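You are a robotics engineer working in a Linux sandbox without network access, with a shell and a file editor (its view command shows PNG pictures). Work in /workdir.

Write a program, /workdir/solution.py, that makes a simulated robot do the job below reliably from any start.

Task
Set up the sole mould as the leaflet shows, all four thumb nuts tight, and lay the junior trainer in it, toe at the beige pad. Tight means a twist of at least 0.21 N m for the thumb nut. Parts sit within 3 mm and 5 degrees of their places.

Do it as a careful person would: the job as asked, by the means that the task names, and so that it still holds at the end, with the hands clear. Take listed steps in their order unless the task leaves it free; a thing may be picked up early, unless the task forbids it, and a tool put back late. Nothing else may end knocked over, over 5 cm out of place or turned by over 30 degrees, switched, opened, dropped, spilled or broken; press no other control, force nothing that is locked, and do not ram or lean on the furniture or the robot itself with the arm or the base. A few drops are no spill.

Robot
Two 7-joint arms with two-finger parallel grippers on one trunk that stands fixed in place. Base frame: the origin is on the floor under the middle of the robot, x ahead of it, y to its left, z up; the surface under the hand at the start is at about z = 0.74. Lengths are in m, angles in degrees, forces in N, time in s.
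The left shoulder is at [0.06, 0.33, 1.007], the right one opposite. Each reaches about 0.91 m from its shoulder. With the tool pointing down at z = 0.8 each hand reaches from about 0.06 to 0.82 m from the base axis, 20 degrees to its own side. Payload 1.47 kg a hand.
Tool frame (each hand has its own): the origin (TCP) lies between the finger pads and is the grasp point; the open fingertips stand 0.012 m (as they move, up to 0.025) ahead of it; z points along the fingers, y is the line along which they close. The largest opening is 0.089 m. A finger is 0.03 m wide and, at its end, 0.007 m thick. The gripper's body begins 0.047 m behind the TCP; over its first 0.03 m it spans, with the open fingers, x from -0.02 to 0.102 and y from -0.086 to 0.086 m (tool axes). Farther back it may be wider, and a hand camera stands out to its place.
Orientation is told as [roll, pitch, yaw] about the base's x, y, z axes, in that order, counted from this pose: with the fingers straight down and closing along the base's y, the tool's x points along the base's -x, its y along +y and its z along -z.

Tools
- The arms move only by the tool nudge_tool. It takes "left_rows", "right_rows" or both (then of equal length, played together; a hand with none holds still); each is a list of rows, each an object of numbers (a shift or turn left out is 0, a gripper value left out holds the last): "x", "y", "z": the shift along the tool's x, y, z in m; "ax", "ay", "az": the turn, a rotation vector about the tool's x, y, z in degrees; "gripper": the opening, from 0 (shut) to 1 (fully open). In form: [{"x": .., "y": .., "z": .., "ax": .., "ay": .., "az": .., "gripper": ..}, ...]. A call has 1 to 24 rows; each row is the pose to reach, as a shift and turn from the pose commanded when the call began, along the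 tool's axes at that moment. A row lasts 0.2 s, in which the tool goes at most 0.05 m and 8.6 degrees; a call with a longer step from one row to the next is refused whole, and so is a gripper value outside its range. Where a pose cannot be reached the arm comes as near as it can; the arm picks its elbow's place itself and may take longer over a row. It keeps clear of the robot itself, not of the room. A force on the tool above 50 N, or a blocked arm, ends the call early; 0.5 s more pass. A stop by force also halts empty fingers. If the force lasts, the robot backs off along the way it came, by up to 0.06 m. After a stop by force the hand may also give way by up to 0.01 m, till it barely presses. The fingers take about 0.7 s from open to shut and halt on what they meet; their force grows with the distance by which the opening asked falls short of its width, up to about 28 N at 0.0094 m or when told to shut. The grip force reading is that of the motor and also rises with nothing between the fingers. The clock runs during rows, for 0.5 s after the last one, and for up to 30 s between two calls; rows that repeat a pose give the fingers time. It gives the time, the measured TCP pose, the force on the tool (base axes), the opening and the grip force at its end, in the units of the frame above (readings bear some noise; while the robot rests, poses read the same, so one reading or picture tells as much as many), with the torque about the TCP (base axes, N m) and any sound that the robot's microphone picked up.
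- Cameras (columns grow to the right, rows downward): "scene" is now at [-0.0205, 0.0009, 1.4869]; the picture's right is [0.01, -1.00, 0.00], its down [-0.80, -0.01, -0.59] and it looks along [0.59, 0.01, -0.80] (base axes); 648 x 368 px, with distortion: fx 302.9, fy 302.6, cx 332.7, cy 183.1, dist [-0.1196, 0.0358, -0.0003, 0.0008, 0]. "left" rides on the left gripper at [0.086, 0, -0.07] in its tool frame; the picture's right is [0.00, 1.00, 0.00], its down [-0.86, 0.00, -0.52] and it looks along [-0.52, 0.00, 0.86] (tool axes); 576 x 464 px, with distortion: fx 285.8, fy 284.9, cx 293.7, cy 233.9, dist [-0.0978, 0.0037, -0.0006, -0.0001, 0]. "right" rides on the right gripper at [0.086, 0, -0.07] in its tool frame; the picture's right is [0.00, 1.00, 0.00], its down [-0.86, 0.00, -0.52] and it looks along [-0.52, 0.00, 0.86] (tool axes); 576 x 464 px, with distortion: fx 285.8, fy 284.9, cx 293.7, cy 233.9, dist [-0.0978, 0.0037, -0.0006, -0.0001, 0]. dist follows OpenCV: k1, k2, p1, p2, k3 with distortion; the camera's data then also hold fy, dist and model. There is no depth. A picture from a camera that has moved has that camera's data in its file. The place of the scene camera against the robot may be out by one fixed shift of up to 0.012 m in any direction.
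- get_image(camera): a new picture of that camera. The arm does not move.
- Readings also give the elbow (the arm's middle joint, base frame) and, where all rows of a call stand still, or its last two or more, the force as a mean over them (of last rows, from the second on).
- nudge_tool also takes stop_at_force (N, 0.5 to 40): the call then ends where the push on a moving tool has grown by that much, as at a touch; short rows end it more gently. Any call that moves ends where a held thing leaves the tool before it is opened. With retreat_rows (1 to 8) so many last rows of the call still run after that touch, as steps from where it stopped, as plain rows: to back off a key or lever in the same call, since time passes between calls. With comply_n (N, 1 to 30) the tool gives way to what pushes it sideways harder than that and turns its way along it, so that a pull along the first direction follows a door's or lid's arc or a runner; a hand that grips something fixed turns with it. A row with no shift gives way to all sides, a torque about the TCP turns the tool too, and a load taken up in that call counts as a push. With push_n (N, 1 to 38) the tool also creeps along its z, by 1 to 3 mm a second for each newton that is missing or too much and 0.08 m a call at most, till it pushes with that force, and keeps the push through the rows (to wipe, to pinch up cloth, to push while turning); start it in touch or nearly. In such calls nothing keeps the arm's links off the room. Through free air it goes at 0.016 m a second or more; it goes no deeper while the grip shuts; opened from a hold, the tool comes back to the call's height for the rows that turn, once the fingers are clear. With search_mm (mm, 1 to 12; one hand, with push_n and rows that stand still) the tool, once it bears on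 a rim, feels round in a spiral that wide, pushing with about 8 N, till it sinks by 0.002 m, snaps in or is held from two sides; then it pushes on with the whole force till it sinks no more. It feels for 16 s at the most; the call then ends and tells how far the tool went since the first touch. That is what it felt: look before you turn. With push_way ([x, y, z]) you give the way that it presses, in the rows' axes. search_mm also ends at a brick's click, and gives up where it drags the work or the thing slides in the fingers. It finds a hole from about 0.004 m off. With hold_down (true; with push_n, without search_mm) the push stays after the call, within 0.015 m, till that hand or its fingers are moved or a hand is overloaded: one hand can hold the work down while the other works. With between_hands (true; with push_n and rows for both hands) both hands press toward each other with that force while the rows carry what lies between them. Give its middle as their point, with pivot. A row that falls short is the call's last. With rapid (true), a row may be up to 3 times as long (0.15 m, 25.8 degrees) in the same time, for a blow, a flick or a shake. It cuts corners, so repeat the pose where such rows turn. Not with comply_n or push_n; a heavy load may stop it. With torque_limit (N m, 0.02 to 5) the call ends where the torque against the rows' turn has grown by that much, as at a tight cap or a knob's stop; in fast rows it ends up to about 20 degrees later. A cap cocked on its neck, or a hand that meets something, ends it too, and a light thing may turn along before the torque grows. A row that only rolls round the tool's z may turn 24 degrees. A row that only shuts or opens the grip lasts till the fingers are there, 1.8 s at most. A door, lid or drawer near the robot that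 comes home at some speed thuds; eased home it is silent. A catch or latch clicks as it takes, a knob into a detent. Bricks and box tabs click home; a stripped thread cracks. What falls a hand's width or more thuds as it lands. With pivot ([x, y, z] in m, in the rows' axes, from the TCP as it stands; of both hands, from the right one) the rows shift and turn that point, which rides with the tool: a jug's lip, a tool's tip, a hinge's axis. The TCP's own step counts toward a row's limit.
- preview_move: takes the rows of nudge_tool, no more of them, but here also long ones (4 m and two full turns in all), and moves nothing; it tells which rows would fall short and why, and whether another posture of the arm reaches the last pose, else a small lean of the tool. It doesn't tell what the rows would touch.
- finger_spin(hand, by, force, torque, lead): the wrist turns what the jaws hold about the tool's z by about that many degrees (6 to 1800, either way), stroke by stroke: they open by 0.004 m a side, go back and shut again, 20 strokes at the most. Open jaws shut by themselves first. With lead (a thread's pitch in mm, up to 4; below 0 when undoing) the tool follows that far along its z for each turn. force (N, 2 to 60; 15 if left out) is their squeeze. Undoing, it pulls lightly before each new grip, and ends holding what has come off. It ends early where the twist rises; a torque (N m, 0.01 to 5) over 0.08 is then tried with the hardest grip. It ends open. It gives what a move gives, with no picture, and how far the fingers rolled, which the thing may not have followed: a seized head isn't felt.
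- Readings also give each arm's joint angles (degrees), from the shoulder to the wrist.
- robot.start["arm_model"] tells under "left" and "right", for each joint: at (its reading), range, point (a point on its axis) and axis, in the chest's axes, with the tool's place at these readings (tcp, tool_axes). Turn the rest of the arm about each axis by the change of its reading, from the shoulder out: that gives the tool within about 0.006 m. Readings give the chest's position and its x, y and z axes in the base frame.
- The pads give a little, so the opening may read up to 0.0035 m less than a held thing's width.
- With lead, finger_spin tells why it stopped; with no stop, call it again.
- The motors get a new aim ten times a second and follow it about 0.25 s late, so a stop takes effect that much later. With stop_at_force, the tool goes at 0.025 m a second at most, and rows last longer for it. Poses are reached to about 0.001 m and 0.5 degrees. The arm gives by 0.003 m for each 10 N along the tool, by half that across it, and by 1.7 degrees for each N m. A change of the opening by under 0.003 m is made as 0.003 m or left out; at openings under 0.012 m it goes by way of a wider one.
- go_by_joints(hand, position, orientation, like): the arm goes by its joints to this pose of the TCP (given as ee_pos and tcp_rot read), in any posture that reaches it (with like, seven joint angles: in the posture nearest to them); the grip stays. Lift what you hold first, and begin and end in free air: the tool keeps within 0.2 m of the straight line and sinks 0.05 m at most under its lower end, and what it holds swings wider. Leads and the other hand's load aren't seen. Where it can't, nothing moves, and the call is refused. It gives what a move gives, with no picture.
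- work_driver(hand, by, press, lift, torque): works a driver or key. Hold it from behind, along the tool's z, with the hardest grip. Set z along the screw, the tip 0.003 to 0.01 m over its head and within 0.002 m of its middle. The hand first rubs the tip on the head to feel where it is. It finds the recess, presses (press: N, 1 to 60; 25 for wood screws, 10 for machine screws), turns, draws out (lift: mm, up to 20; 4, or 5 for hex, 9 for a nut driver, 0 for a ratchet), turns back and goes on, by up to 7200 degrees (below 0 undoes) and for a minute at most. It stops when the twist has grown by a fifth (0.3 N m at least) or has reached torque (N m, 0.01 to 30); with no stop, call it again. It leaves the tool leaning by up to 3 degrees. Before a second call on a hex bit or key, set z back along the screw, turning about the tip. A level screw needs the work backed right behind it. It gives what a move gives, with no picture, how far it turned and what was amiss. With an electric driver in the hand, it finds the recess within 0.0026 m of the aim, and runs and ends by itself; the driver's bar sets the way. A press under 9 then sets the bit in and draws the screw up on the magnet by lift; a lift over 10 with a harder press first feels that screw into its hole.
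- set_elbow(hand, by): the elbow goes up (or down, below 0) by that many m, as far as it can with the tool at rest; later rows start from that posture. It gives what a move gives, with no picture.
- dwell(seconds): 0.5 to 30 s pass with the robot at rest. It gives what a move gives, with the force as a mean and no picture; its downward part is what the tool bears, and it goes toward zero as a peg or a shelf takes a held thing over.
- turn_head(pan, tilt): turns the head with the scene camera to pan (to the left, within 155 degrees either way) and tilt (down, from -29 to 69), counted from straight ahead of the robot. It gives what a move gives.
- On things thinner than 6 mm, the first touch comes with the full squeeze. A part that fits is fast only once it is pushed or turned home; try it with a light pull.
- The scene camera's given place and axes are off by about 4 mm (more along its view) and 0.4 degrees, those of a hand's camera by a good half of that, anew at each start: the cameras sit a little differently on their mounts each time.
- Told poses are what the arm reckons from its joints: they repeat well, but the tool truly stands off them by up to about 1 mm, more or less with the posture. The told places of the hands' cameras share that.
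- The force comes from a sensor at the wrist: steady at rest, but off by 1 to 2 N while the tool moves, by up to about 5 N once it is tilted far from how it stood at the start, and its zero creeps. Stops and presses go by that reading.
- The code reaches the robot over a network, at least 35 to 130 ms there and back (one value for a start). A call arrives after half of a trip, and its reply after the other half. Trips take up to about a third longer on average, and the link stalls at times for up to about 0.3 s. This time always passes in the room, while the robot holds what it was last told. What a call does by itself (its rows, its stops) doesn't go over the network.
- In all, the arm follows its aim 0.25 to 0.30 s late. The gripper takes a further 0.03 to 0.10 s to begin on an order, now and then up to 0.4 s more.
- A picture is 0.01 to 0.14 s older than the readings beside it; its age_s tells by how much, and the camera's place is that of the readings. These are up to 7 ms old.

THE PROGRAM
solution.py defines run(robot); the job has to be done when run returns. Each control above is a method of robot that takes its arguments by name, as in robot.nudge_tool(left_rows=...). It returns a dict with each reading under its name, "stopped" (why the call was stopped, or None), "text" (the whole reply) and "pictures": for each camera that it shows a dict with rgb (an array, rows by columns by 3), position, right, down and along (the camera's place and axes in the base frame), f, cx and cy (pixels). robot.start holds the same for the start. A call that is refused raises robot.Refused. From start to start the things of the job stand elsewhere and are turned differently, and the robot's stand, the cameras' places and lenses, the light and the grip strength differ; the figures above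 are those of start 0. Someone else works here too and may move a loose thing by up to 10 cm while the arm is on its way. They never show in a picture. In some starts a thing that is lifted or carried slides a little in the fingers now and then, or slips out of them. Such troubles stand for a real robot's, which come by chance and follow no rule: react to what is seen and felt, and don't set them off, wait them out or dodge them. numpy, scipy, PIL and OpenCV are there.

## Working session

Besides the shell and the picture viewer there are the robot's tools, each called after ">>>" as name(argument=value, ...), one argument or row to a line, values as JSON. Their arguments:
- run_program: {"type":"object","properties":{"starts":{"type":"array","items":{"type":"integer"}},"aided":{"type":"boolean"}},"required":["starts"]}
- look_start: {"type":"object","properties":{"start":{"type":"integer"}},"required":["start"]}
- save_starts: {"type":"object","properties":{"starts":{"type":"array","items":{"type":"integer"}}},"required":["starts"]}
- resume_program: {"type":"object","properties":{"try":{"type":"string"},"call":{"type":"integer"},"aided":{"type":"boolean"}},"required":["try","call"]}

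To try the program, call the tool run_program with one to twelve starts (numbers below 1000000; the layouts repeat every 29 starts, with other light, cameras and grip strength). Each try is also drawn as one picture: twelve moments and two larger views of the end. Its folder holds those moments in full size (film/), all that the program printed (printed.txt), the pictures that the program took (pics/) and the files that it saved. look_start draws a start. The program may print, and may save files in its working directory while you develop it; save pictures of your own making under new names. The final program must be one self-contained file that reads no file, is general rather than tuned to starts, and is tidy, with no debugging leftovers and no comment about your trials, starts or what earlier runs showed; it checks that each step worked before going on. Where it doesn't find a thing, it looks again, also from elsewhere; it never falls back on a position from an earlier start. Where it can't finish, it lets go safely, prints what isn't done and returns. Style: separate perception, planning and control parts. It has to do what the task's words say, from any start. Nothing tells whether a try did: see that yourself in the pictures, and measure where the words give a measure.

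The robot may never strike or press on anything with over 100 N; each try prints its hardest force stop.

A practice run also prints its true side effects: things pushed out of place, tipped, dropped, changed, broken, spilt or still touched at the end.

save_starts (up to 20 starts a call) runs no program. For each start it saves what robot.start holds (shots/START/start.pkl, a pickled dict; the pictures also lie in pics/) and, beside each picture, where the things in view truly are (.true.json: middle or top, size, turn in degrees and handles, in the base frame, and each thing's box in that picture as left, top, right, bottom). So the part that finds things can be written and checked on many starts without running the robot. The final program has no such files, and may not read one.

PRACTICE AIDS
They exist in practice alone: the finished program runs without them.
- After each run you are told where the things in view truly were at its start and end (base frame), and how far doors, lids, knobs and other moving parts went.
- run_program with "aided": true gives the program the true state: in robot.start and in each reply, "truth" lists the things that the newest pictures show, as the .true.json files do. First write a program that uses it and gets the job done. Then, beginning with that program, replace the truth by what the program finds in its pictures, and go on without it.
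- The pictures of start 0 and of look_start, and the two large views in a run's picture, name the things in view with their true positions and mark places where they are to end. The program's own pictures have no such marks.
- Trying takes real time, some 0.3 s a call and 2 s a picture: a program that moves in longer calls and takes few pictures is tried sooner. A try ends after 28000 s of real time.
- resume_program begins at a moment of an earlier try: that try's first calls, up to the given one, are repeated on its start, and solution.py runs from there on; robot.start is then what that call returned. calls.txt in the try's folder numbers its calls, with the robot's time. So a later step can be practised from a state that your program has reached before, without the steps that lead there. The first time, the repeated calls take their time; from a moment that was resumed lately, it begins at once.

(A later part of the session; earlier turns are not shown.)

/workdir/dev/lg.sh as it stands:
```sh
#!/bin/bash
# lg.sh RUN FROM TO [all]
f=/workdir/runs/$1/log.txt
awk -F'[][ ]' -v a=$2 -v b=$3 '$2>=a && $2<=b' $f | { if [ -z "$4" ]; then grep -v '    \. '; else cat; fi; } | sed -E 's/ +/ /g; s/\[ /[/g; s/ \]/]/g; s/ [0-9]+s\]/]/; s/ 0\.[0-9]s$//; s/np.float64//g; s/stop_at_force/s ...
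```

```bash
cd /workdir/dev; grep -h "calib" ../runs/011*/log.txt | sed -E 's/ +/ /g' | cut -c1-130; echo; W=175 ./lg.sh 011_start4 124 132 all | sed -E 's/ T \[[^]]*\]//' ; W=175 ./lg.sh 011_start4 170 178; W=200 ./lg.sh 011_start4 268 274 all | sed -E 's/ T \[[^]]*\]//'; echo; W=175 ./lg.sh 011_start3 134 142
```

```text
[20 44s] calib 7 [-0.73 -1.7 0.88] [ 0. 0.1 -0.05] [554.01 60.68 740.35] yaw -89.9 tilt 0.1 0.88 4.1s
[38 78s] calib 7 [-1.88 -0.63 -2.97] [-0.26 -0.09 0.07] [554.56 60.87 739.8 ] yaw -90.0 tilt 0.1 0.89 3.2s
[20 43s] calib 7 [-0.08 1.25 -1.05] [0.17 0.18 0.06] [554.5 108.88 740.64] yaw -90.2 tilt 0.0 0.77 5.7s
[38 79s] calib 6 [ 0.41 -0.36 0.43] [-0.13 0.12 0.11] [554.92 108.59 737.08] yaw -90.0 tilt 0.1 0.79 3.3s
[21 46s] calib 7 [ 2.9 -0.11 -2.51] [-0.3 0.09 -0.16] [554.67 9.22 739.67] yaw -89.9 tilt 0.0 0.85 4.5s
[39 82s] calib 7 [1.46 3.03 3.08] [-0.09 0.2 0.15] [554.2 9.34 739.65] yaw -90.1 tilt 0.1 0.89 3.5s
[21 46s] calib 7 [-0.88 -1.08 -6.8 ] [ 0.1 -0.05 0.1 ] [605.15 59.48 739.64] yaw -90.0 tilt 0.1 0.89 3.6s
[39 83s] calib 7 [-1.9 -0.12 0.2 ] [-0.27 0.34 -0.04] [605.76 59.61 739.82] yaw -90.0 tilt 0.0 0.86 3.7s
[21 46s] calib 7 [-0.29 -0.27 -2.3 ] [0.03 0.11 0.11] [604.51 9.42 739.75] yaw -89.9 tilt 0.1 0.83 5.2s
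[39 82s] calib 7 [0.96 0.96 2.35] [-0.24 0.05 0.07] [604.84 9.86 738.91] yaw -89.9 tilt 0.1 0.87 4.1s
[20 44s] calib 7 [-0.92 -0.73 1.96] [ 0.07 -0.08 0.06] [554.49 10.19 740.01] yaw -89.9 tilt 0.1 0.87 4.2s
[38 80s] calib 7 [-1.09 -0.72 1.64] [-0.24 0.22 0.03] [555.28 9.42 738.8 ] yaw -90.1 tilt 0.1 0.89 3.6s
[21 44s] calib 7 [ 0.61 -0.05 0.81] [-0.07 0.12 -0.24] [554.78 10.4 740.35] yaw -89.8 tilt 0.1 0.85 3.7s
[39 79s] calib 7 [ 0.19 0.45 -0.34] [-0.11 0.22 -0.01] [555.31 10.51 738.29] yaw -90.0 tilt 0.1 0.80 3.3s
[21 47s] calib 7 [-0.68 -0.16 -2.72] [-0.15 -0.16 -0.04] [554.39 8.95 741.19] yaw -90.0 tilt 0.1 0.88 4.1s
[39 82s] calib 7 [-0.7 1.34 4.03] [-0.13 0.27 -0.06] [555.27 8.62 738.94] yaw -90.0 tilt 0.1 0.88 3.5s
[21 44s] calib 6 [-0.84 0.48 -0.89] [-0.01 0.19 -0.15] [553.46 -91.51 740.63] yaw -90.0 tilt 0.1 0.84 3.7s
[39 78s] calib 7 [ 0.37 -1.5 -2.88] [-0.14 0.05 0.05] [553.89 -90.54 738.99] yaw -90.1 tilt 0.1 0.89 3.2s
[20 43s] calib 7 [-0.89 -0.56 0.53] [-0.52 0.11 -0.11] [555.41 109.99 739.44] yaw -89.8 tilt 0.1 0.89 4.2s
[38 77s] calib 6 [0.92 1.51 3.04] [-0.05 -0.27 0.04] [554.93 110.35 739.98] yaw -90.1 tilt 0.0 0.89 3.2s

[124] . l 6 [828.2 444.9 802.] F [-0.4, -0.4, -0.1] w 0.0377 0.0 j [-3 66 -3 49 -18 50 56] 
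[125] check wall block d [-0.6 0.34 -0.06] [0. -0. 0.45] sup 0.97 vs truth [-0.59 0.77 0.3] 0.7 tilt 0
[126] . l 1 [827.1 444.8 801.8] F [-0.4, 0.1, 0.0] w 0.0377 0.1 j [-3 65 -4 49 -18 50 56] 
[127] . l 6 {'saf': 4.5} [827.1 444.6 781.5] F [-0.3, -0.2, 0.4] w 0.0377 0.1 j [-3 67 -4 49 -18 48 57] 
[128] . l 1 [827.1 444.6 781.7] F [0.5, -0.3, 0.5] w 0.022 23.9 j [-3 67 -4 49 -18 49 57] 
[129] . l 4 [827.3 444.8 821.1] F [-0.1, 0.1, -1.5] w 0.022 23.6 j [-3 64 -4 49 -18 52 56] 
[130] . l 19 [733. 242.3 881.4] F [-0.3, 0.2, 0.0] w 0.0 19.3 j [8 35 3 88 -24 43 60] STOP stopped in row 9 (left hand): the held thing left the tool; 
[130] MISHAP the left arm did not get through (stopped in row 9 (left hand): the held thing left the tool; the commanded pose is now the measured one)
[131] . l 1 [732.9 242.1 881.7] F [-0.4, -0.2, 0.0] w 0.028 0.0 j [8 35 3 88 -24 43 60] 
[132] . l 4 [733.1 242.3 926.4] F [-0.4, 0.0, 0.2] w 0.028 0.0 j [8 32 4 86 -22 48 58] 
[170] held wall block sup 1.00 shown 0.48 [0.01 0.] d(tool) [-0.34 -0.26 -0.28] [-0.38 -0.01 0.46] vs truth [0.31 0.57 0.49] -0.8 tilt 0
[173] rest wall block sup 1.00 shown 1.00 d [0.55 0.2 -0.] [0. 0. 0.22] goal vs truth [0.05 0.21 0.23] -0.8 tilt 0
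[173] PLAN slotted cover right at [0. 0.] lean 0 skew 0 cost 0.4 open +15 [644.53 -200.62 740.46] yaw 87.9 tilt 0.0 -> [555.3 -70.58 780.12] yaw -90.0 tilt 0.1
[177] check slotted cover d [0.31 -1.36 -2.34] [-0.01 -0.02 -0.14] sup 1.00 vs truth [-0.16 0.02 -1.38] -0.2 tilt 0
[177] MISHAP there is no room for that grip
[177] PLAN none slotted cover
[177] STUCK no slotted cover was found that a hand can take
[177] PLAN yellow side pad right at [0. 0.] lean 0 skew 0 cost 0.0 open +15 [443.57 -189.42 740.75] yaw 87.3 tilt 0.0 -> [555.32 -43.52 756.18] yaw -90.0 tilt 0.1
[268] . l 1 [385.9 499.6 773.7] F [-0.1, -0.1, 0.0] w 0.0708 0.1 j [-19 4 -9 150 2 26 -11] 
[269] . l 4 {'saf': 4.5} [386.3 499.7 761.1] F [0.0, -0.3, 0.2] w 0.0708 0.1 j [-19 7 -8 150 3 23 -12] 
[270] . l 1 [386.8 500.1 762.1] F [-1.0, -0.3, 2.9] w 0.0556 24.2 j [-19 6 -8 150 2 23 -12] 
[271] . l 4 [385.9 499.7 801.3] F [0.0, -0.1, -3.4] w 0.0556 24.0 j [-18 -1 -9 150 0 31 -10] 
[272] . l 18 [394.7 318.5 849.3] F [0.2, 0.0, -0.2] w 0.0 19.1 j [-8 -15 11 154 3 41 40] STOP stopped in row 8 (left hand): the held thing left the tool; the commanded pose is no
[272] MISHAP the left arm did not get through (stopped in row 8 (left hand): the held thing left the tool; the commanded pose is now the measured one)
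[273] . l 1 [394.6 318.6 849.5] F [0.2, 0.0, 0.0] w 0.0612 0.0 j [-8 -15 11 154 4 41 40] 
[274] . l 4 [394.2 318.8 894.5] F [0.0, 0.3, -0.2] w 0.0612 0.0 j [-8 -21 10 150 4 50 39] 

[136] rest wall block sup 1.00 shown 1.00 d [0.03 0.2 -0.06] [0. -0.05 -0.4] goal vs truth [-0.63 0.13 0.01] 0.1 tilt 0
[136] PLAN none wall block
[136] STUCK no wall block was found that a hand can take
[136] PLAN slotted cover right at [0. 0.] lean 0 skew 0 cost 0.7 open +15 [622.75 -155.83 739.99] yaw 98.8 tilt 0.0 -> [555.17 -71.57 780.82] yaw -90.1 tilt 0.1
[139] check slotted cover d [1.08 -0.82 -1.15] [-0. -0. -0.27] sup 0.99 vs truth [-0.17 -0.66 -0.66] -0.5 tilt 0
[139] MISHAP there is no room for that grip
[139] PLAN slotted cover right at [0. -3.] lean 8 skew 0 cost 2.4 open +15 [676.05 -216.86 738.97] yaw 91.5 tilt 0.0 -> [555.17 -71.57 780.82] yaw -90.1 tilt 0.1
[141] check slotted cover d [-0.32 0.21 -0.08] [0.01 0.01 -0.1] sup 0.99 vs truth [-0.28 -0.65 -0.61] 0.3 tilt 0
[141] MISHAP there is no room for that grip
[141] PLAN none slotted cover
[141] STUCK no slotted cover was found that a hand can take
[141] PLAN yellow side pad right at [0. 0.] lean 0 skew 0 cost 0.1 open +15 [460.06 -217.69 740.03] yaw 86.9 tilt 0.0 -> [555.19 -44.57 756.81] yaw -90.1 tilt 0.1
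```

```bash
cd /workdir/dev; W=165 ./lg.sh 011_start20 39 69; echo; W=165 ./lg.sh 011_start8 190 206; echo;  W=165 ./lg.sh 011_start6 274 292
```

```text
[39] calib 7 [0.96 0.96 2.35] [-0.24 0.05 0.07] [604.84 9.86 738.91] yaw -89.9 tilt 0.1 0.87 4.1s
[39] take_in 20 missing {} 8.1s
[39] PLAN sole pad left at [0. -47.] lean 16 skew 0 cost 1.9 open +15 [529.37 -288.73 739.81] yaw -89.9 tilt 0.1 -> [604.5 9.44 757.75] yaw -89.9 tilt 0.1
[43] check sole pad d [-0.98 -0.24 -0.52] [-0. 0.08 0.03] sup 0.98 vs truth [-0.61 0.04 -0.71] 0.1 tilt 0
[45] check sole pad d [-0.01 0.16 0.03] [-0. -0.02 0.02] sup 1.00 vs truth [-0.62 0.2 -0.68] 0.1 tilt 0
[51] held sole pad SLID sup 1.00 shown 0.62 [0.03 3.18] d(tool) [-4.69 0.85 5.6] [-0.29 -10.99 0.87] vs truth [-0.44 0.03 -0.55] 0.0 tilt 11
[51] MISHAP the sole pad cannot be put in as it is held
[54] rest sole pad NONE goal vs truth [1.56 2.03 12.45] -1.0 tilt 13
[60] ABOUT sole pad sup 1.00 shown 1.00 d [-1.18 -1.08 -13.11] [12.73 -11.13 -0.35] vs truth [-0.57 -0.15 -0.69] -0.1 tilt 13
[60] PLAN sole pad left at [0. -42.] lean 0 skew 0 cost 1.6 open +15 [600.44 6.96 765.44] yaw -90.1 tilt 12.8 -> [604.5 9.44 757.75] yaw -89.9 tilt 0.1
[62] check sole pad d [-0.31 -0.05 -0.27] [-0.12 0.05 -0.04] sup 1.00 vs truth [-0.88 -0.19 -0.95] -0.1 tilt 13
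[64] check sole pad d [-0.26 0.39 0.34] [-0.23 -0.09 -0.] sup 1.00 vs truth [-1.15 0.21 -0.6] -0.1 tilt 13
[68] MISHAP the fingers did not close on the sole pad
[68] PLAN sole pad left at [0. -40.] lean -8 skew 0 cost 1.3 open +10 [599.87 7.3 765.52] yaw -90.1 tilt 12.5 -> [604.5 9.44 757.75] yaw -89.9 tilt 0.1

[190] rest slotted cover sup 0.98 shown 1.00 d [0.63 -0.34 0.34] [0. -0.08 0.27] goal vs truth [0.07 0.04 -0.13] 0.2 tilt 0
[190] PLAN slotted cover left at [0. 71.] lean 40 skew 0 cost 21.5 open +10 [773.38 34.43 739.98] yaw 0.6 tilt 0.0 -> [560. -184. 740.] yaw 90.0 tilt 0.0 RELAY 1.6s
[192] check slotted cover d [0.52 -0.79 -0.7] [0.01 0.01 -0.01] sup 1.00 vs truth [0.9 0.63 -0.22] 0.6 tilt 0
[194] check slotted cover d [-0.29 -0.12 -0.11] [-0.02 0. 0.] sup 0.99 vs truth [0.61 0.52 -0.33] 0.6 tilt 0
[200] held slotted cover SLID sup 0.97 shown 0.90 [0.08 0.] d(tool) [-12.51 -0.03 10.06] [0.11 -12.03 -0.12] vs truth [0.38 -0.18 -0.67] 0.0 tilt 13
[202] held slotted cover SLID sup 0.96 shown 0.90 [0.11 0.] d(tool) [-11.45 0.34 5.66] [-0.04 -11.45 0.03] vs truth [0.62 -0.33 -0.12] -0.0 tilt 12
[204] held slotted cover SLID sup 0.92 shown 0.90 [0.11 0.] d(tool) [-14.92 -0.4 2.12] [0.08 -12. -0.03] vs truth [-1.87 -0.1 0.6] 0.0 tilt 13
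[204] MISHAP the slotted cover cannot be put in as it is held
[206] lower from [-0.24 -0.4 56.05] [-0.01 -0.03 -0.2] to 5.1 of 0.0 [-0.62 -0.04 5.07] [0.02 0.37 -0.11]

[274] held toe clamp plate sup 0.91 shown 0.70 [0.07 0.] d(tool) [-0.17 0.29 -0.08] [-0.02 -0.09 -0.19] vs truth [0.34 -0.95 0.97] 0.2 tilt 0
[277] rest toe clamp plate sup 0.91 shown 1.00 d [0.82 -0.53 -0.16] [0.09 0.05 0.16] goal vs truth [-1.58 0.06 1.14] 0.0 tilt 0
[277] PLAN heel clamp plate left at [48. 44.] lean 0 skew 0 cost 21.8 open +15 [433.6 416.39 748.94] yaw -17.9 tilt 6.5 -> [576. -204. 740.] yaw 150.0 tilt 0.0 RELAY
[279] check heel clamp plate d [-1.36 -0.93 -1.06] [-0.38 -0.07 0.38] sup 0.98 vs truth [-0.09 -0.61 0.86] 0.5 tilt 6
[281] check heel clamp plate d [0.25 -0.02 -0.3] [0.01 0.19 -0.16] sup 0.99 vs truth [0.17 -0.63 0.56] 0.3 tilt 6
[288] held heel clamp plate SLID sup 0.57 shown 0.33 [-0.12 3.67] d(tool) [-1.68 1.81 4.27] [-0. 4.04 -2.26] vs truth [-4.66 -4.44 2.82] 1.2 tilt 6 1.3s
[288] MISHAP the heel clamp plate cannot be put in as it is held
[290] lower from [0.53 0.37 12.16] [0.06 -0.08 0.06] to 1.4 of 0.0 [1.06 -0.22 1.36] [0.06 -0.08 0.16]
```

```bash
cd /workdir/dev; wc -l parts/*.py; cat parts/a_geometry.py parts/b_models.py
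```

```text
  114 parts/a_geometry.py
  317 parts/b_models.py
  553 parts/c_perception.py
  103 parts/d_kin.py
  281 parts/e_planner.py
  254 parts/f_control.py
  238 parts/g_job.py
 1860 total
"""Set up the sole mould in the leaflet's order and lay the junior trainer in it.

The file has five parts: geometry, models of the things, perception, planning and control,
followed by the job itself. Poses are 4 x 4 matrices in the robot's base frame, lengths are
in metres (millimetres in the drawings of the parts) and angles in degrees.
"""
import itertools
from contextlib import suppress
from dataclasses import dataclass, field
from functools import cache, cached_property

import cv2
import numpy as np
from scipy.interpolate import CubicSpline
from scipy.spatial.transform import Rotation

# ======================================================================================
# Geometry
# ======================================================================================

MM = 0.001
UP = np.array([0.0, 0.0, 1.0])
TABLE_Z = 0.74
HANDS = ("left", "right")
HAND_DOWN = np.diag([-1.0, 1.0, -1.0])


def turn(vector):
    """Rotation matrix of a rotation vector in degrees."""
    return Rotation.from_rotvec(np.asarray(vector, float), degrees=True).as_matrix()


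def turn_vector(matrix):
    return Rotation.from_matrix(matrix[..., :3, :3]).as_rotvec(degrees=True)


def make_pose(position=(0, 0, 0), rotation=np.eye(3)):
    pose = np.eye(4)
    pose[:3, :3], pose[:3, 3] = rotation, position
    return pose


def flat_pose(x, y, z, yaw=0.0):
    return make_pose((x, y, z), turn(UP * yaw))


def inverse(pose):
    return make_pose(-pose[:3, :3].T @ pose[:3, 3], pose[:3, :3].T)


def apply(pose, points):
    return np.asarray(points) @ pose[:3, :3].T + pose[:3, 3]


def shifted(pose, shift):
    return make_pose(pose[:3, 3] + shift, pose[:3, :3])


def raised(pose, height):
    return shifted(pose, UP * height)


def yaw_of(pose):
    return np.degrees(np.arctan2(pose[1, 0], pose[0, 0]))


def tilt_of(pose):
    return np.degrees(np.arccos(np.clip(pose[2, 2], -1, 1)))


def slant_of(tool):
    """How far a tool leans about the line along which its fingers close."""
    return np.degrees(np.arctan2(tool[2, 0], -tool[2, 2]))


def wrap(angle):
    return (angle + 180) % 360 - 180


def unit(vector):
    return vector / np.maximum(np.linalg.norm(vector, axis=-1, keepdims=True), 1e-12)


def gap(first, second):
    """Distance and angle between two poses."""
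    return (np.linalg.norm(first[:3, 3] - second[:3, 3]),
            np.linalg.norm(turn_vector(inverse(first) @ second)))


def blend(first, second, share):
    """The pose that lies this share of the way from the first to the second."""
    step = inverse(first) @ second
    return first @ make_pose(step[:3, 3] * share, turn(turn_vector(step) * share))


def line(start, end, step, angle=5.0):
    """Poses on the straight way from start to end, no farther apart than the step and the angle."""
    count = int((np.array(gap(start, end)) / (step, angle)).max()) + 1
    return [blend(start, end, (k + 1) / count) for k in range(count)]


def at_height(points, z):
    return np.column_stack([points, np.full(len(points), z)])


def sample(image, pixels, interpolation=cv2.INTER_LINEAR):
    """The image's values at an array of (column, row) places; zero outside it."""
    flat = np.clip(pixels, -9, 9999).astype(np.float32).reshape(-1, 2)
    count = len(flat)
    grid = np.vstack([flat, np.zeros((512 - count % 512, 2), np.float32)]).reshape(-1, 512, 2)
    values = cv2.remap(image, grid, None, interpolation).reshape((-1,) + image.shape[2:])
    return values[:count].reshape(pixels.shape[:-1] + image.shape[2:])


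# ======================================================================================
# Models: the parts, the mould and the gripper
# ======================================================================================


def circle(x, y, radius):
    angle = np.linspace(0, 2 * np.pi, 24, endpoint=False)
    return np.column_stack([x + radius * np.cos(angle), y + radius * np.sin(angle)])


def rounded(corners, radius):
    """A polygon with its corners rounded off."""
    corners, points = np.asarray(corners, float), []
    for before, corner, after in zip(np.roll(corners, 1, 0), corners, np.roll(corners, -1, 0)):
        start, end = corner + unit(before - corner) * radius, corner + unit(after - corner) * radius
        if unit(corner - before) @ unit(after - corner) > 0.9:
            points.append(corner)
        else:
            points += [start, 0.3 * (start + end) + 0.4 * corner, end]
    return np.array(points)


def oblong(x, y, width, length, radius=0.5):
    return rounded(np.array([(-1, -1), (1, -1), (1, 1), (-1, 1)]) * (width / 2, length / 2) + (x, y), radius)


def mirrored(half):
    """The closed outline of a symmetric shape, from its half at positive x."""
    half = np.asarray(half, float)
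    return np.vstack([half, half[half[:, 0] > 0][::-1] * (-1, 1)])


def quarter(radii):
    """A smooth quarter curve from +y to +x, given by its radii at even angles."""
    angle = np.linspace(0, np.pi / 2, 19)
    radius = CubicSpline(np.linspace(0, np.pi / 2, len(radii)), radii)(angle)
    return np.column_stack([radius * np.sin(angle), radius * np.cos(angle)])


def horseshoe(bay, back_x, side_y, mouth_x):
    """Outline of an end pad or a clamp plate, with its back toward +y."""
    half = np.vstack([quarter(bay) - (0, 45), [(mouth_x, -51), (58, -51), (58, side_y), (back_x, 51)]])
    return rounded(mirrored(half), 2.8)


def sole_outline():
    side = [(29.7, -70), (29.5, -55), (29.7, -40), (30.3, -25), (31.9, -10), (33.9, 5), (35.2, 20),
            (36.1, 35), (36.3, 50), (36.1, 60)]
    heel = quarter([24.5, 24.8, 25.5, 26.6, 27.9, 29.0, 29.7]) * (1, -1) - (0, 85)
    toe = quarter([38.7, 39.9, 39.9, 38.7, 37.2, 35.8, 34.9, 34.3, 34.5, 35.1])[::-1] + (0, 70)
    return mirrored(np.vstack([heel, side, toe]))


def oval(y, half_width, half_length, power=2.85):
    ring = circle(0, 0, 1)
    ring = np.vstack([ring, ring @ turn(UP * 7.5)[:2, :2].T])
    ring = ring[np.argsort(np.arctan2(ring[:, 1], ring[:, 0]))]
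    ring /= (np.abs(ring) ** power).sum(1, keepdims=True) ** (1 / power)
    return ring * (half_width, half_length) + (0, y)


def along_outline(outline, z, spacing, hole=False):
    """Evenly spaced rows of (point, tangent) round an outline, material to the left, from mm into metres."""
    if (cv2.contourArea(outline.astype(np.float32), oriented=True) < 0) != hole:
        outline = outline[::-1]
    closed = np.vstack([outline, outline[:1]])
    length = np.r_[0, np.cumsum(np.linalg.norm(np.diff(closed, axis=0), axis=1))]
    count = max(10, int(length[-1] / spacing))
    where = (np.arange(count) + 0.5) * length[-1] / count

    def point(distance):
        return np.column_stack([np.interp(distance % length[-1], length, closed[:, k]) for k in (0, 1)])

    tangent = unit(point(where + 0.6) - point(where - 0.6))
    return np.hstack([at_height(point(where), z) * MM, at_height(tangent, 0)])


def inside_outline(outline, holes, spacing, margin):
    """Grid points (mm) that lie at least the margin inside the outline and outside the holes."""
    def depth(polygon, point):
        return cv2.pointPolygonTest(polygon.astype(np.float32), point, True)

    xs, ys = (np.arange(-count, count + 1) * spacing for count in np.abs(outline).max(0) // spacing)
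    return np.array([point for point in itertools.product(xs.tolist(), ys.tolist())
                     if depth(outline, point) >= margin and all(depth(h, point) <= -margin for h in holes)])


@dataclass(frozen=True)
class Site:
    """Where the fingers may take a thing, in mm: they close on (x, y) along the heading."""
    x: float
    y: float
    heading: float
    span: float             # the material between them is no wider than this
    low: float              # their tips stay this far above the thing's underside
    handicap: float = 0.0
    least_lean: float = 0.0     # a lean smaller than this gives no sound hold


FAR = 50.0      # distances beyond this many mm are not told apart


@dataclass(eq=False)
class Shape:
    """A kind of thing, drawn in mm with the origin under its middle and +y toward the mould's toe."""
    name: str
    colour: str
    height: float
    outline: np.ndarray                         # of the top face
    holes: list = field(default_factory=list)
    marks: list = field(default_factory=list)   # further visible outlines, as (outline, z)
    bulk: list = None                           # what it fills, as (outline, top), if not a prism
    symmetry: int = 1                           # turns that leave it alike; 0 for a round thing
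    sites: list = field(default_factory=list)
    soft: bool = False                          # squashes in the grip
    tilts: bool = False                         # may rest askew on the rails
    give: float = 0.0                           # the fingertips may bear this much on what is under it
    leeway: float = 0.45                        # how far its edges may be from the drawing
    trial_turns: tuple = (0,)                   # fine marks need a fit from several turns

    def __post_init__(self):
        self.top = self.height * MM
        self.bulk = self.bulk or [(self.outline, self.height)]
        self.radius = np.linalg.norm(self.outline, axis=1).max() * MM
        self.extent = max(np.linalg.norm(outline, axis=1).max() for outline, _ in self.bulk) * MM
        spacing = np.clip(self.radius / MM / 22, 1.5, 5.0)
        rims = [along_outline(self.outline, self.height, spacing)]
        rims += [along_outline(hole, self.height, spacing * 0.6, hole=True) for hole in self.holes]
        self.rim_count = len(rims[0])
        self.edges = np.vstack(rims + [along_outline(mark, z, spacing * 0.6) for mark, z in self.marks])
        self.foot = along_outline(self.bulk[0][0], 0, spacing)
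        self.face = at_height(inside_outline(self.outline, self.holes, 1.8 * spacing, 2.0), self.height) * MM
        self.underside = np.vstack([self.foot[:, :3], self.face * (1, 1, 0)])

    def alike(self, pose):
        """All poses in which the thing looks as it does in this one."""
        count = self.symmetry or 24
        return [pose @ flat_pose(0, 0, 0, 360 * k / count) for k in range(count)]

    def turned(self, pose, yaw):
        """The pose, turned about the middle of the top face."""
        middle = make_pose(self.face.mean(0))
        return pose @ middle @ flat_pose(0, 0, 0, yaw) @ inverse(middle)

    def edges_from(self, eye, aloft=False):
        """The edges for an eye in its own frame; a small thing in the air shows its lower rim too."""
        if not aloft or self.extent > 0.03:
            return self.edges.copy()
        facing = (unit(eye - self.foot[:, :3]) * np.cross(self.foot[:, 3:], UP)).sum(1)
        return np.vstack([self.edges, self.foot[facing > 0.25]])

    @cached_property
    def nearness(self):
        """For each top of the bulk, a map in mm of how much nearer than FAR its outlines are."""
        half, maps = int(self.extent / MM + FAR), {}
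        for outline, top in self.bulk:
            outside = maps.setdefault(top, np.ones((2 * half + 1, 2 * half + 1), np.uint8))
            cv2.fillPoly(outside, [np.round((outline + half) * 16).astype(np.int32)], 0, shift=4)
        return {top: np.maximum(FAR - cv2.distanceTransform(outside, cv2.DIST_L2, 5), 0)
                for top, outside in maps.items()}

    def room(self, points):
        """How far (mm) points in its own frame are from it; room above it counts threefold."""
        local, room = points / MM, np.full(points.shape[:-1], FAR)
        for top, nearness in self.nearness.items():
            beside = FAR - sample(nearness, local[..., :2] + len(nearness) // 2)
            room = np.minimum(room, np.maximum(beside, 3 * (local[..., 2] - top)))
        return room


class Lasted(Shape):
    """A shoe, known by the pale last in it: where the last's side is in view, the collar bounds it."""

    def edges_from(self, eye, aloft=False):
        edges = self.edges.copy()
        rim = edges[:self.rim_count]
        side = (0.6 * np.cross(rim[:, 3:], UP) - 7 * UP) * MM
        facing = ((eye - rim[:, :3]) * np.cross(side, rim[:, 3:])).sum(1) > 0
        rim[facing, :3] += side[facing]
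        return edges


def horseshoe_sites(back, low, least_lean=0):
    """From the back to the bay, or as a last resort by one of the two horns."""
    return [Site(x, back * y, heading, span, low, handicap, least_lean)
            for x, y, heading, span, handicap in ((0, 20, 90, 75, 0), (-50, -44, 0, 40, 30), (50, -44, 0, 40, 30))]


HEEL_BAY = np.array([41.0, 41.05, 41.1, 41.15, 41.1, 40.8, 40.1, 39.1, 38.0, 37.4])
TOE_BAY = np.array([40.6, 41.6, 42.05, 41.7, 41.0, 40.3, 39.9, 39.9, 40.5, 41.7])
HEEL_HOLES = [circle(x, -27, 4.8) for x in (-30, 30)]
TOE_HOLES = [circle(x, 25, 4.8) for x in (-37, 37)]
KEYHOLE = mirrored([(0, -41.3), (3.6, -40.3), (6.3, -37.6), (7.2, -34), (6.3, -30.4), (4, -28), (4, -12)])
TRAINER_SOLE = mirrored([(0, -114), (18, -110), (31, -95), (33, -70), (33, -25), (39, 15), (41, 50),
                         (36, 80), (22, 104), (0, 114)])
EYELETS = [(-15.6, 21.7), (-17.5, 23), (-19.9, 23.9), (-22.2, 25), (-24.2, 25.5)]
TRAINER_MARKS = ([(circle(1, -71.8, 7.4), 101)]
                 + [(oblong(x, 12.3 * k - 8.7, 3.8, 10.2), 82 - 6 * k) for k, pair in enumerate(EYELETS) for x in pair]
                 + [(np.array([(x - 2.1, 46), (x + 2.1, 46), (tip, 68)]), 54) for x, tip in ((-19.9, -21.5), (20.6, 20))])

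SOLE_PAD = Shape("sole pad", "brown", 10, sole_outline(), [circle(0, y, 3.6) for y in (-75, 50)],
                 sites=[Site(0, -42, 0, 80, 1.5), Site(0, -15, 0, 80, 1.5, 1), Site(0, 45, 0, 80, 1.5, 2)],
                 soft=True)
BLOCK = Shape("wall block", "steel", 24, oblong(0, 0, 22, 34, 2), [circle(0, 0, 3.4)], symmetry=2,
              sites=[Site(0, 0, 0, 40, 12), Site(0, 0, 90, 40, 12, 1), Site(0, 9, 0, 40, 12, 12)])
COVER = Shape("slotted cover", "steel", 9, oblong(0, 0, 30, 172, 3),
              [circle(0, -75, 3.6), circle(0, 75, 3.6), oblong(0, 0, 13.8, 119.8, 5)], symmetry=2,
              sites=[Site(0, y, 0, 40, 1.5, abs(y) / 12) for y in (0, -20, 20, -40, 40)] + [Site(0, 65, 0, 40, 1.5, 25)])
SIDE_PAD = Shape("yellow side pad", "yellow", 50, oblong(0, 0, 18, 132, 4),
                 [circle(0, y, 3.6) for y in (-45, 45)], symmetry=2, soft=True,
                 sites=[Site(0, y, 0, 40, 35, abs(y) / 15) for y in (0, -20, 20, -40, 40)])
TOE_PAD = Shape("beige toe pad", "beige", 42, horseshoe(TOE_BAY, 47.3, 33, 42.7), TOE_HOLES,
                sites=horseshoe_sites(1, 24), soft=True)
HEEL_PAD = Shape("grey heel pad", "grey", 42, horseshoe(HEEL_BAY, 40, 21, 37.4) * (1, -1), HEEL_HOLES,
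                 sites=horseshoe_sites(-1, 24), soft=True)
TOE_PLATE = Shape("toe clamp plate", "steel", 6, horseshoe(TOE_BAY + 2, 47.3, 33, 44.7),
                  TOE_HOLES + [oblong(0, 26, 8.8, 28, 4.3)], sites=horseshoe_sites(1, -1.2, 20), tilts=True, give=3)
HEEL_PLATE = Shape("heel clamp plate", "steel", 6, horseshoe(HEEL_BAY + 2, 40, 21, 39.4) * (1, -1),
                   HEEL_HOLES + [KEYHOLE], sites=horseshoe_sites(-1, -1.2, 20), tilts=True, give=3)
NUT = Shape("thumb nut", "brass", 18, circle(0, 0, 13.75), [circle(0, 0, 4.15)], symmetry=0,
            sites=[Site(0, 0, 0, 40, 4)])
TRAINER = Lasted("junior trainer", "last", 100.3, oval(-57.8, 17.3, 37.4) + (0.6, 0), marks=TRAINER_MARKS,
                 bulk=[(TRAINER_SOLE, 52), (oval(-25, 29, 85), 72), (oval(-52, 23, 50), 101)],
                 sites=[Site(0, -40, 0, 60, 76)], leeway=0.8, trial_turns=(0, 2, -2, 4, -4))
LEAFLET_SLOPE = 54.0

MOULD_FLOOR = 18
RACK_TOP = 28
STUDS = [(-37, 146), (37, 146), (-30, -148), (30, -148)]
PINS = ([(0, 50, 25.5), (0, -75, 25.5)]
        + [(x, y, 33.5) for x in (-54, 54) for y in (-45, 45)]
        + [(x, y, 52.5) for x in (-81, 81) for y in (-75, 75)])
STUD_TOP = 80.5
RACKS = [oblong(x, 0, 32.2, 130.4) for x in (-81, 81)]
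POCKETS = [(x, y) for x in (-81, 81) for y in (42, 0, -42)]
BOLTS = [circle(x, y, 9.4) for x in (-88, 88) for y in (-162, 162)]
MOULD = Shape("mould base", "dark", 16.5, oblong(0, 0, 209.7, 359.7),
              marks=([(rack, 26.5) for rack in RACKS] + [(bolt, 19.1) for bolt in BOLTS]
                     + [(oblong(x, y, 23.8, 36), 26.5) for x, y in POCKETS]
                     + [(circle(x, y, 1.8), z) for x, y, z in PINS]
                     + [(circle(x, y, 2.9), STUD_TOP) for x, y in STUDS]),
              bulk=([(oblong(0, 0, 210, 360), MOULD_FLOOR)] + [(rack, RACK_TOP) for rack in RACKS]
                    + [(bolt, 25) for bolt in BOLTS] + [(circle(x, y, 3), z) for x, y, z in PINS]
                    + [(circle(x, y, 4), STUD_TOP) for x, y in STUDS]))

NUT_DOWN = 65           # a tight nut's underside
THREAD_START = 73       # where a nut rests before it is turned
THREAD_PITCH = 1.25 * MM


@dataclass(eq=False)
class Seat:
    """Where a thing belongs in the mould's frame, and how far above that its guides begin."""
    shape: Shape
    pose: np.ndarray
    entry: float = 0.0


def seats(shape, places, z, guide_top):
    return [Seat(shape, flat_pose(x * MM, y * MM, z * MM), (guide_top - z) * MM) for x, y in places]


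MOULD_STEPS = [
    seats(SOLE_PAD, [(0, 0)], MOULD_FLOOR, 26),
    seats(BLOCK, POCKETS, MOULD_FLOOR, RACK_TOP),
    seats(COVER, [(-81, 0), (81, 0)], 42, 53),
    seats(SIDE_PAD, [(-54, 0), (54, 0)], MOULD_FLOOR, 34),
    seats(TOE_PAD, [(0, 121)], MOULD_FLOOR, STUD_TOP), seats(HEEL_PAD, [(0, -121)], MOULD_FLOOR, STUD_TOP),
    seats(TOE_PLATE, [(0, 121)], 60, STUD_TOP), seats(HEEL_PLATE, [(0, -121)], 59.5, STUD_TOP),
]
NUT_SEATS = seats(NUT, STUDS, THREAD_START, STUD_TOP)
TRAINER_SEATS = seats(TRAINER, [(0, 0)], 28, 68)
STOCK = {SOLE_PAD: 1, SIDE_PAD: 2, NUT: 4, TRAINER: 1, TOE_PAD: 1, HEEL_PAD: 1,
         TOE_PLATE: 1, HEEL_PLATE: 1, COVER: 2, BLOCK: 6}

FULL_OPENING = 0.0887
CAMERA_PLACE = np.array([0.086, 0.0, -0.07])
CAMERA_PITCH = 31.0


def fingertip(opening):
    """How far the fingertips stand ahead of the TCP; they swing forward as they close."""
    return np.interp(opening / MM, [0, 8, 22, 36, 53.3, 70.7, 88.7],
                     [24.6, 25.2, 25.3, 24.7, 22.5, 18.5, 12.5]) * MM


def finger_boxes(opening):
    """Both fingers and their links as (low corner, high corner) in the tool frame."""
    inner, tip = opening / MM / 2, fingertip(opening) / MM
    boxes = np.array([[(-15, inner, tip - 18), (15, inner + 7, tip)],
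                      [(-15, inner, tip - 39), (15, inner + 12, tip - 18)],
                      [(-16, inner - 2, tip - 56), (16, inner + 16, tip - 38)],
                      [(-14, inner, -60), (14, inner + 42, tip - 53)]]) * MM
    return np.vstack([boxes, np.sort(boxes * (1, -1, 1), axis=1)])


BODY_BOXES = np.array([[(-20, -55, -77), (38, 55, -50)],
                       [(-42, -60, -160), (42, 60, -72)],
                       [(62, -25, -120), (102, 25, -47)],
                       [(-55, -55, -290), (55, 55, -160)]]) * MM


@cache
def skin(opening_mm):
    """Points all over the fingers at this opening, or over the gripper's body if it is None."""
    boxes, spacing = (BODY_BOXES, 9 * MM) if opening_mm is None else (finger_boxes(opening_mm * MM), 4 * MM)
    points = []
    for low, high in boxes:
        grid = np.stack(np.meshgrid(*(np.linspace(a, b, int((b - a) / spacing) + 2) for a, b in zip(low, high))), -1)
        points.append(grid[((grid == low) | (grid == high)).any(-1)])
    return np.vstack(points)


def gripper_points(opening):
    return np.vstack([skin(round(min(opening, FULL_OPENING) / MM)), skin(None)])
```

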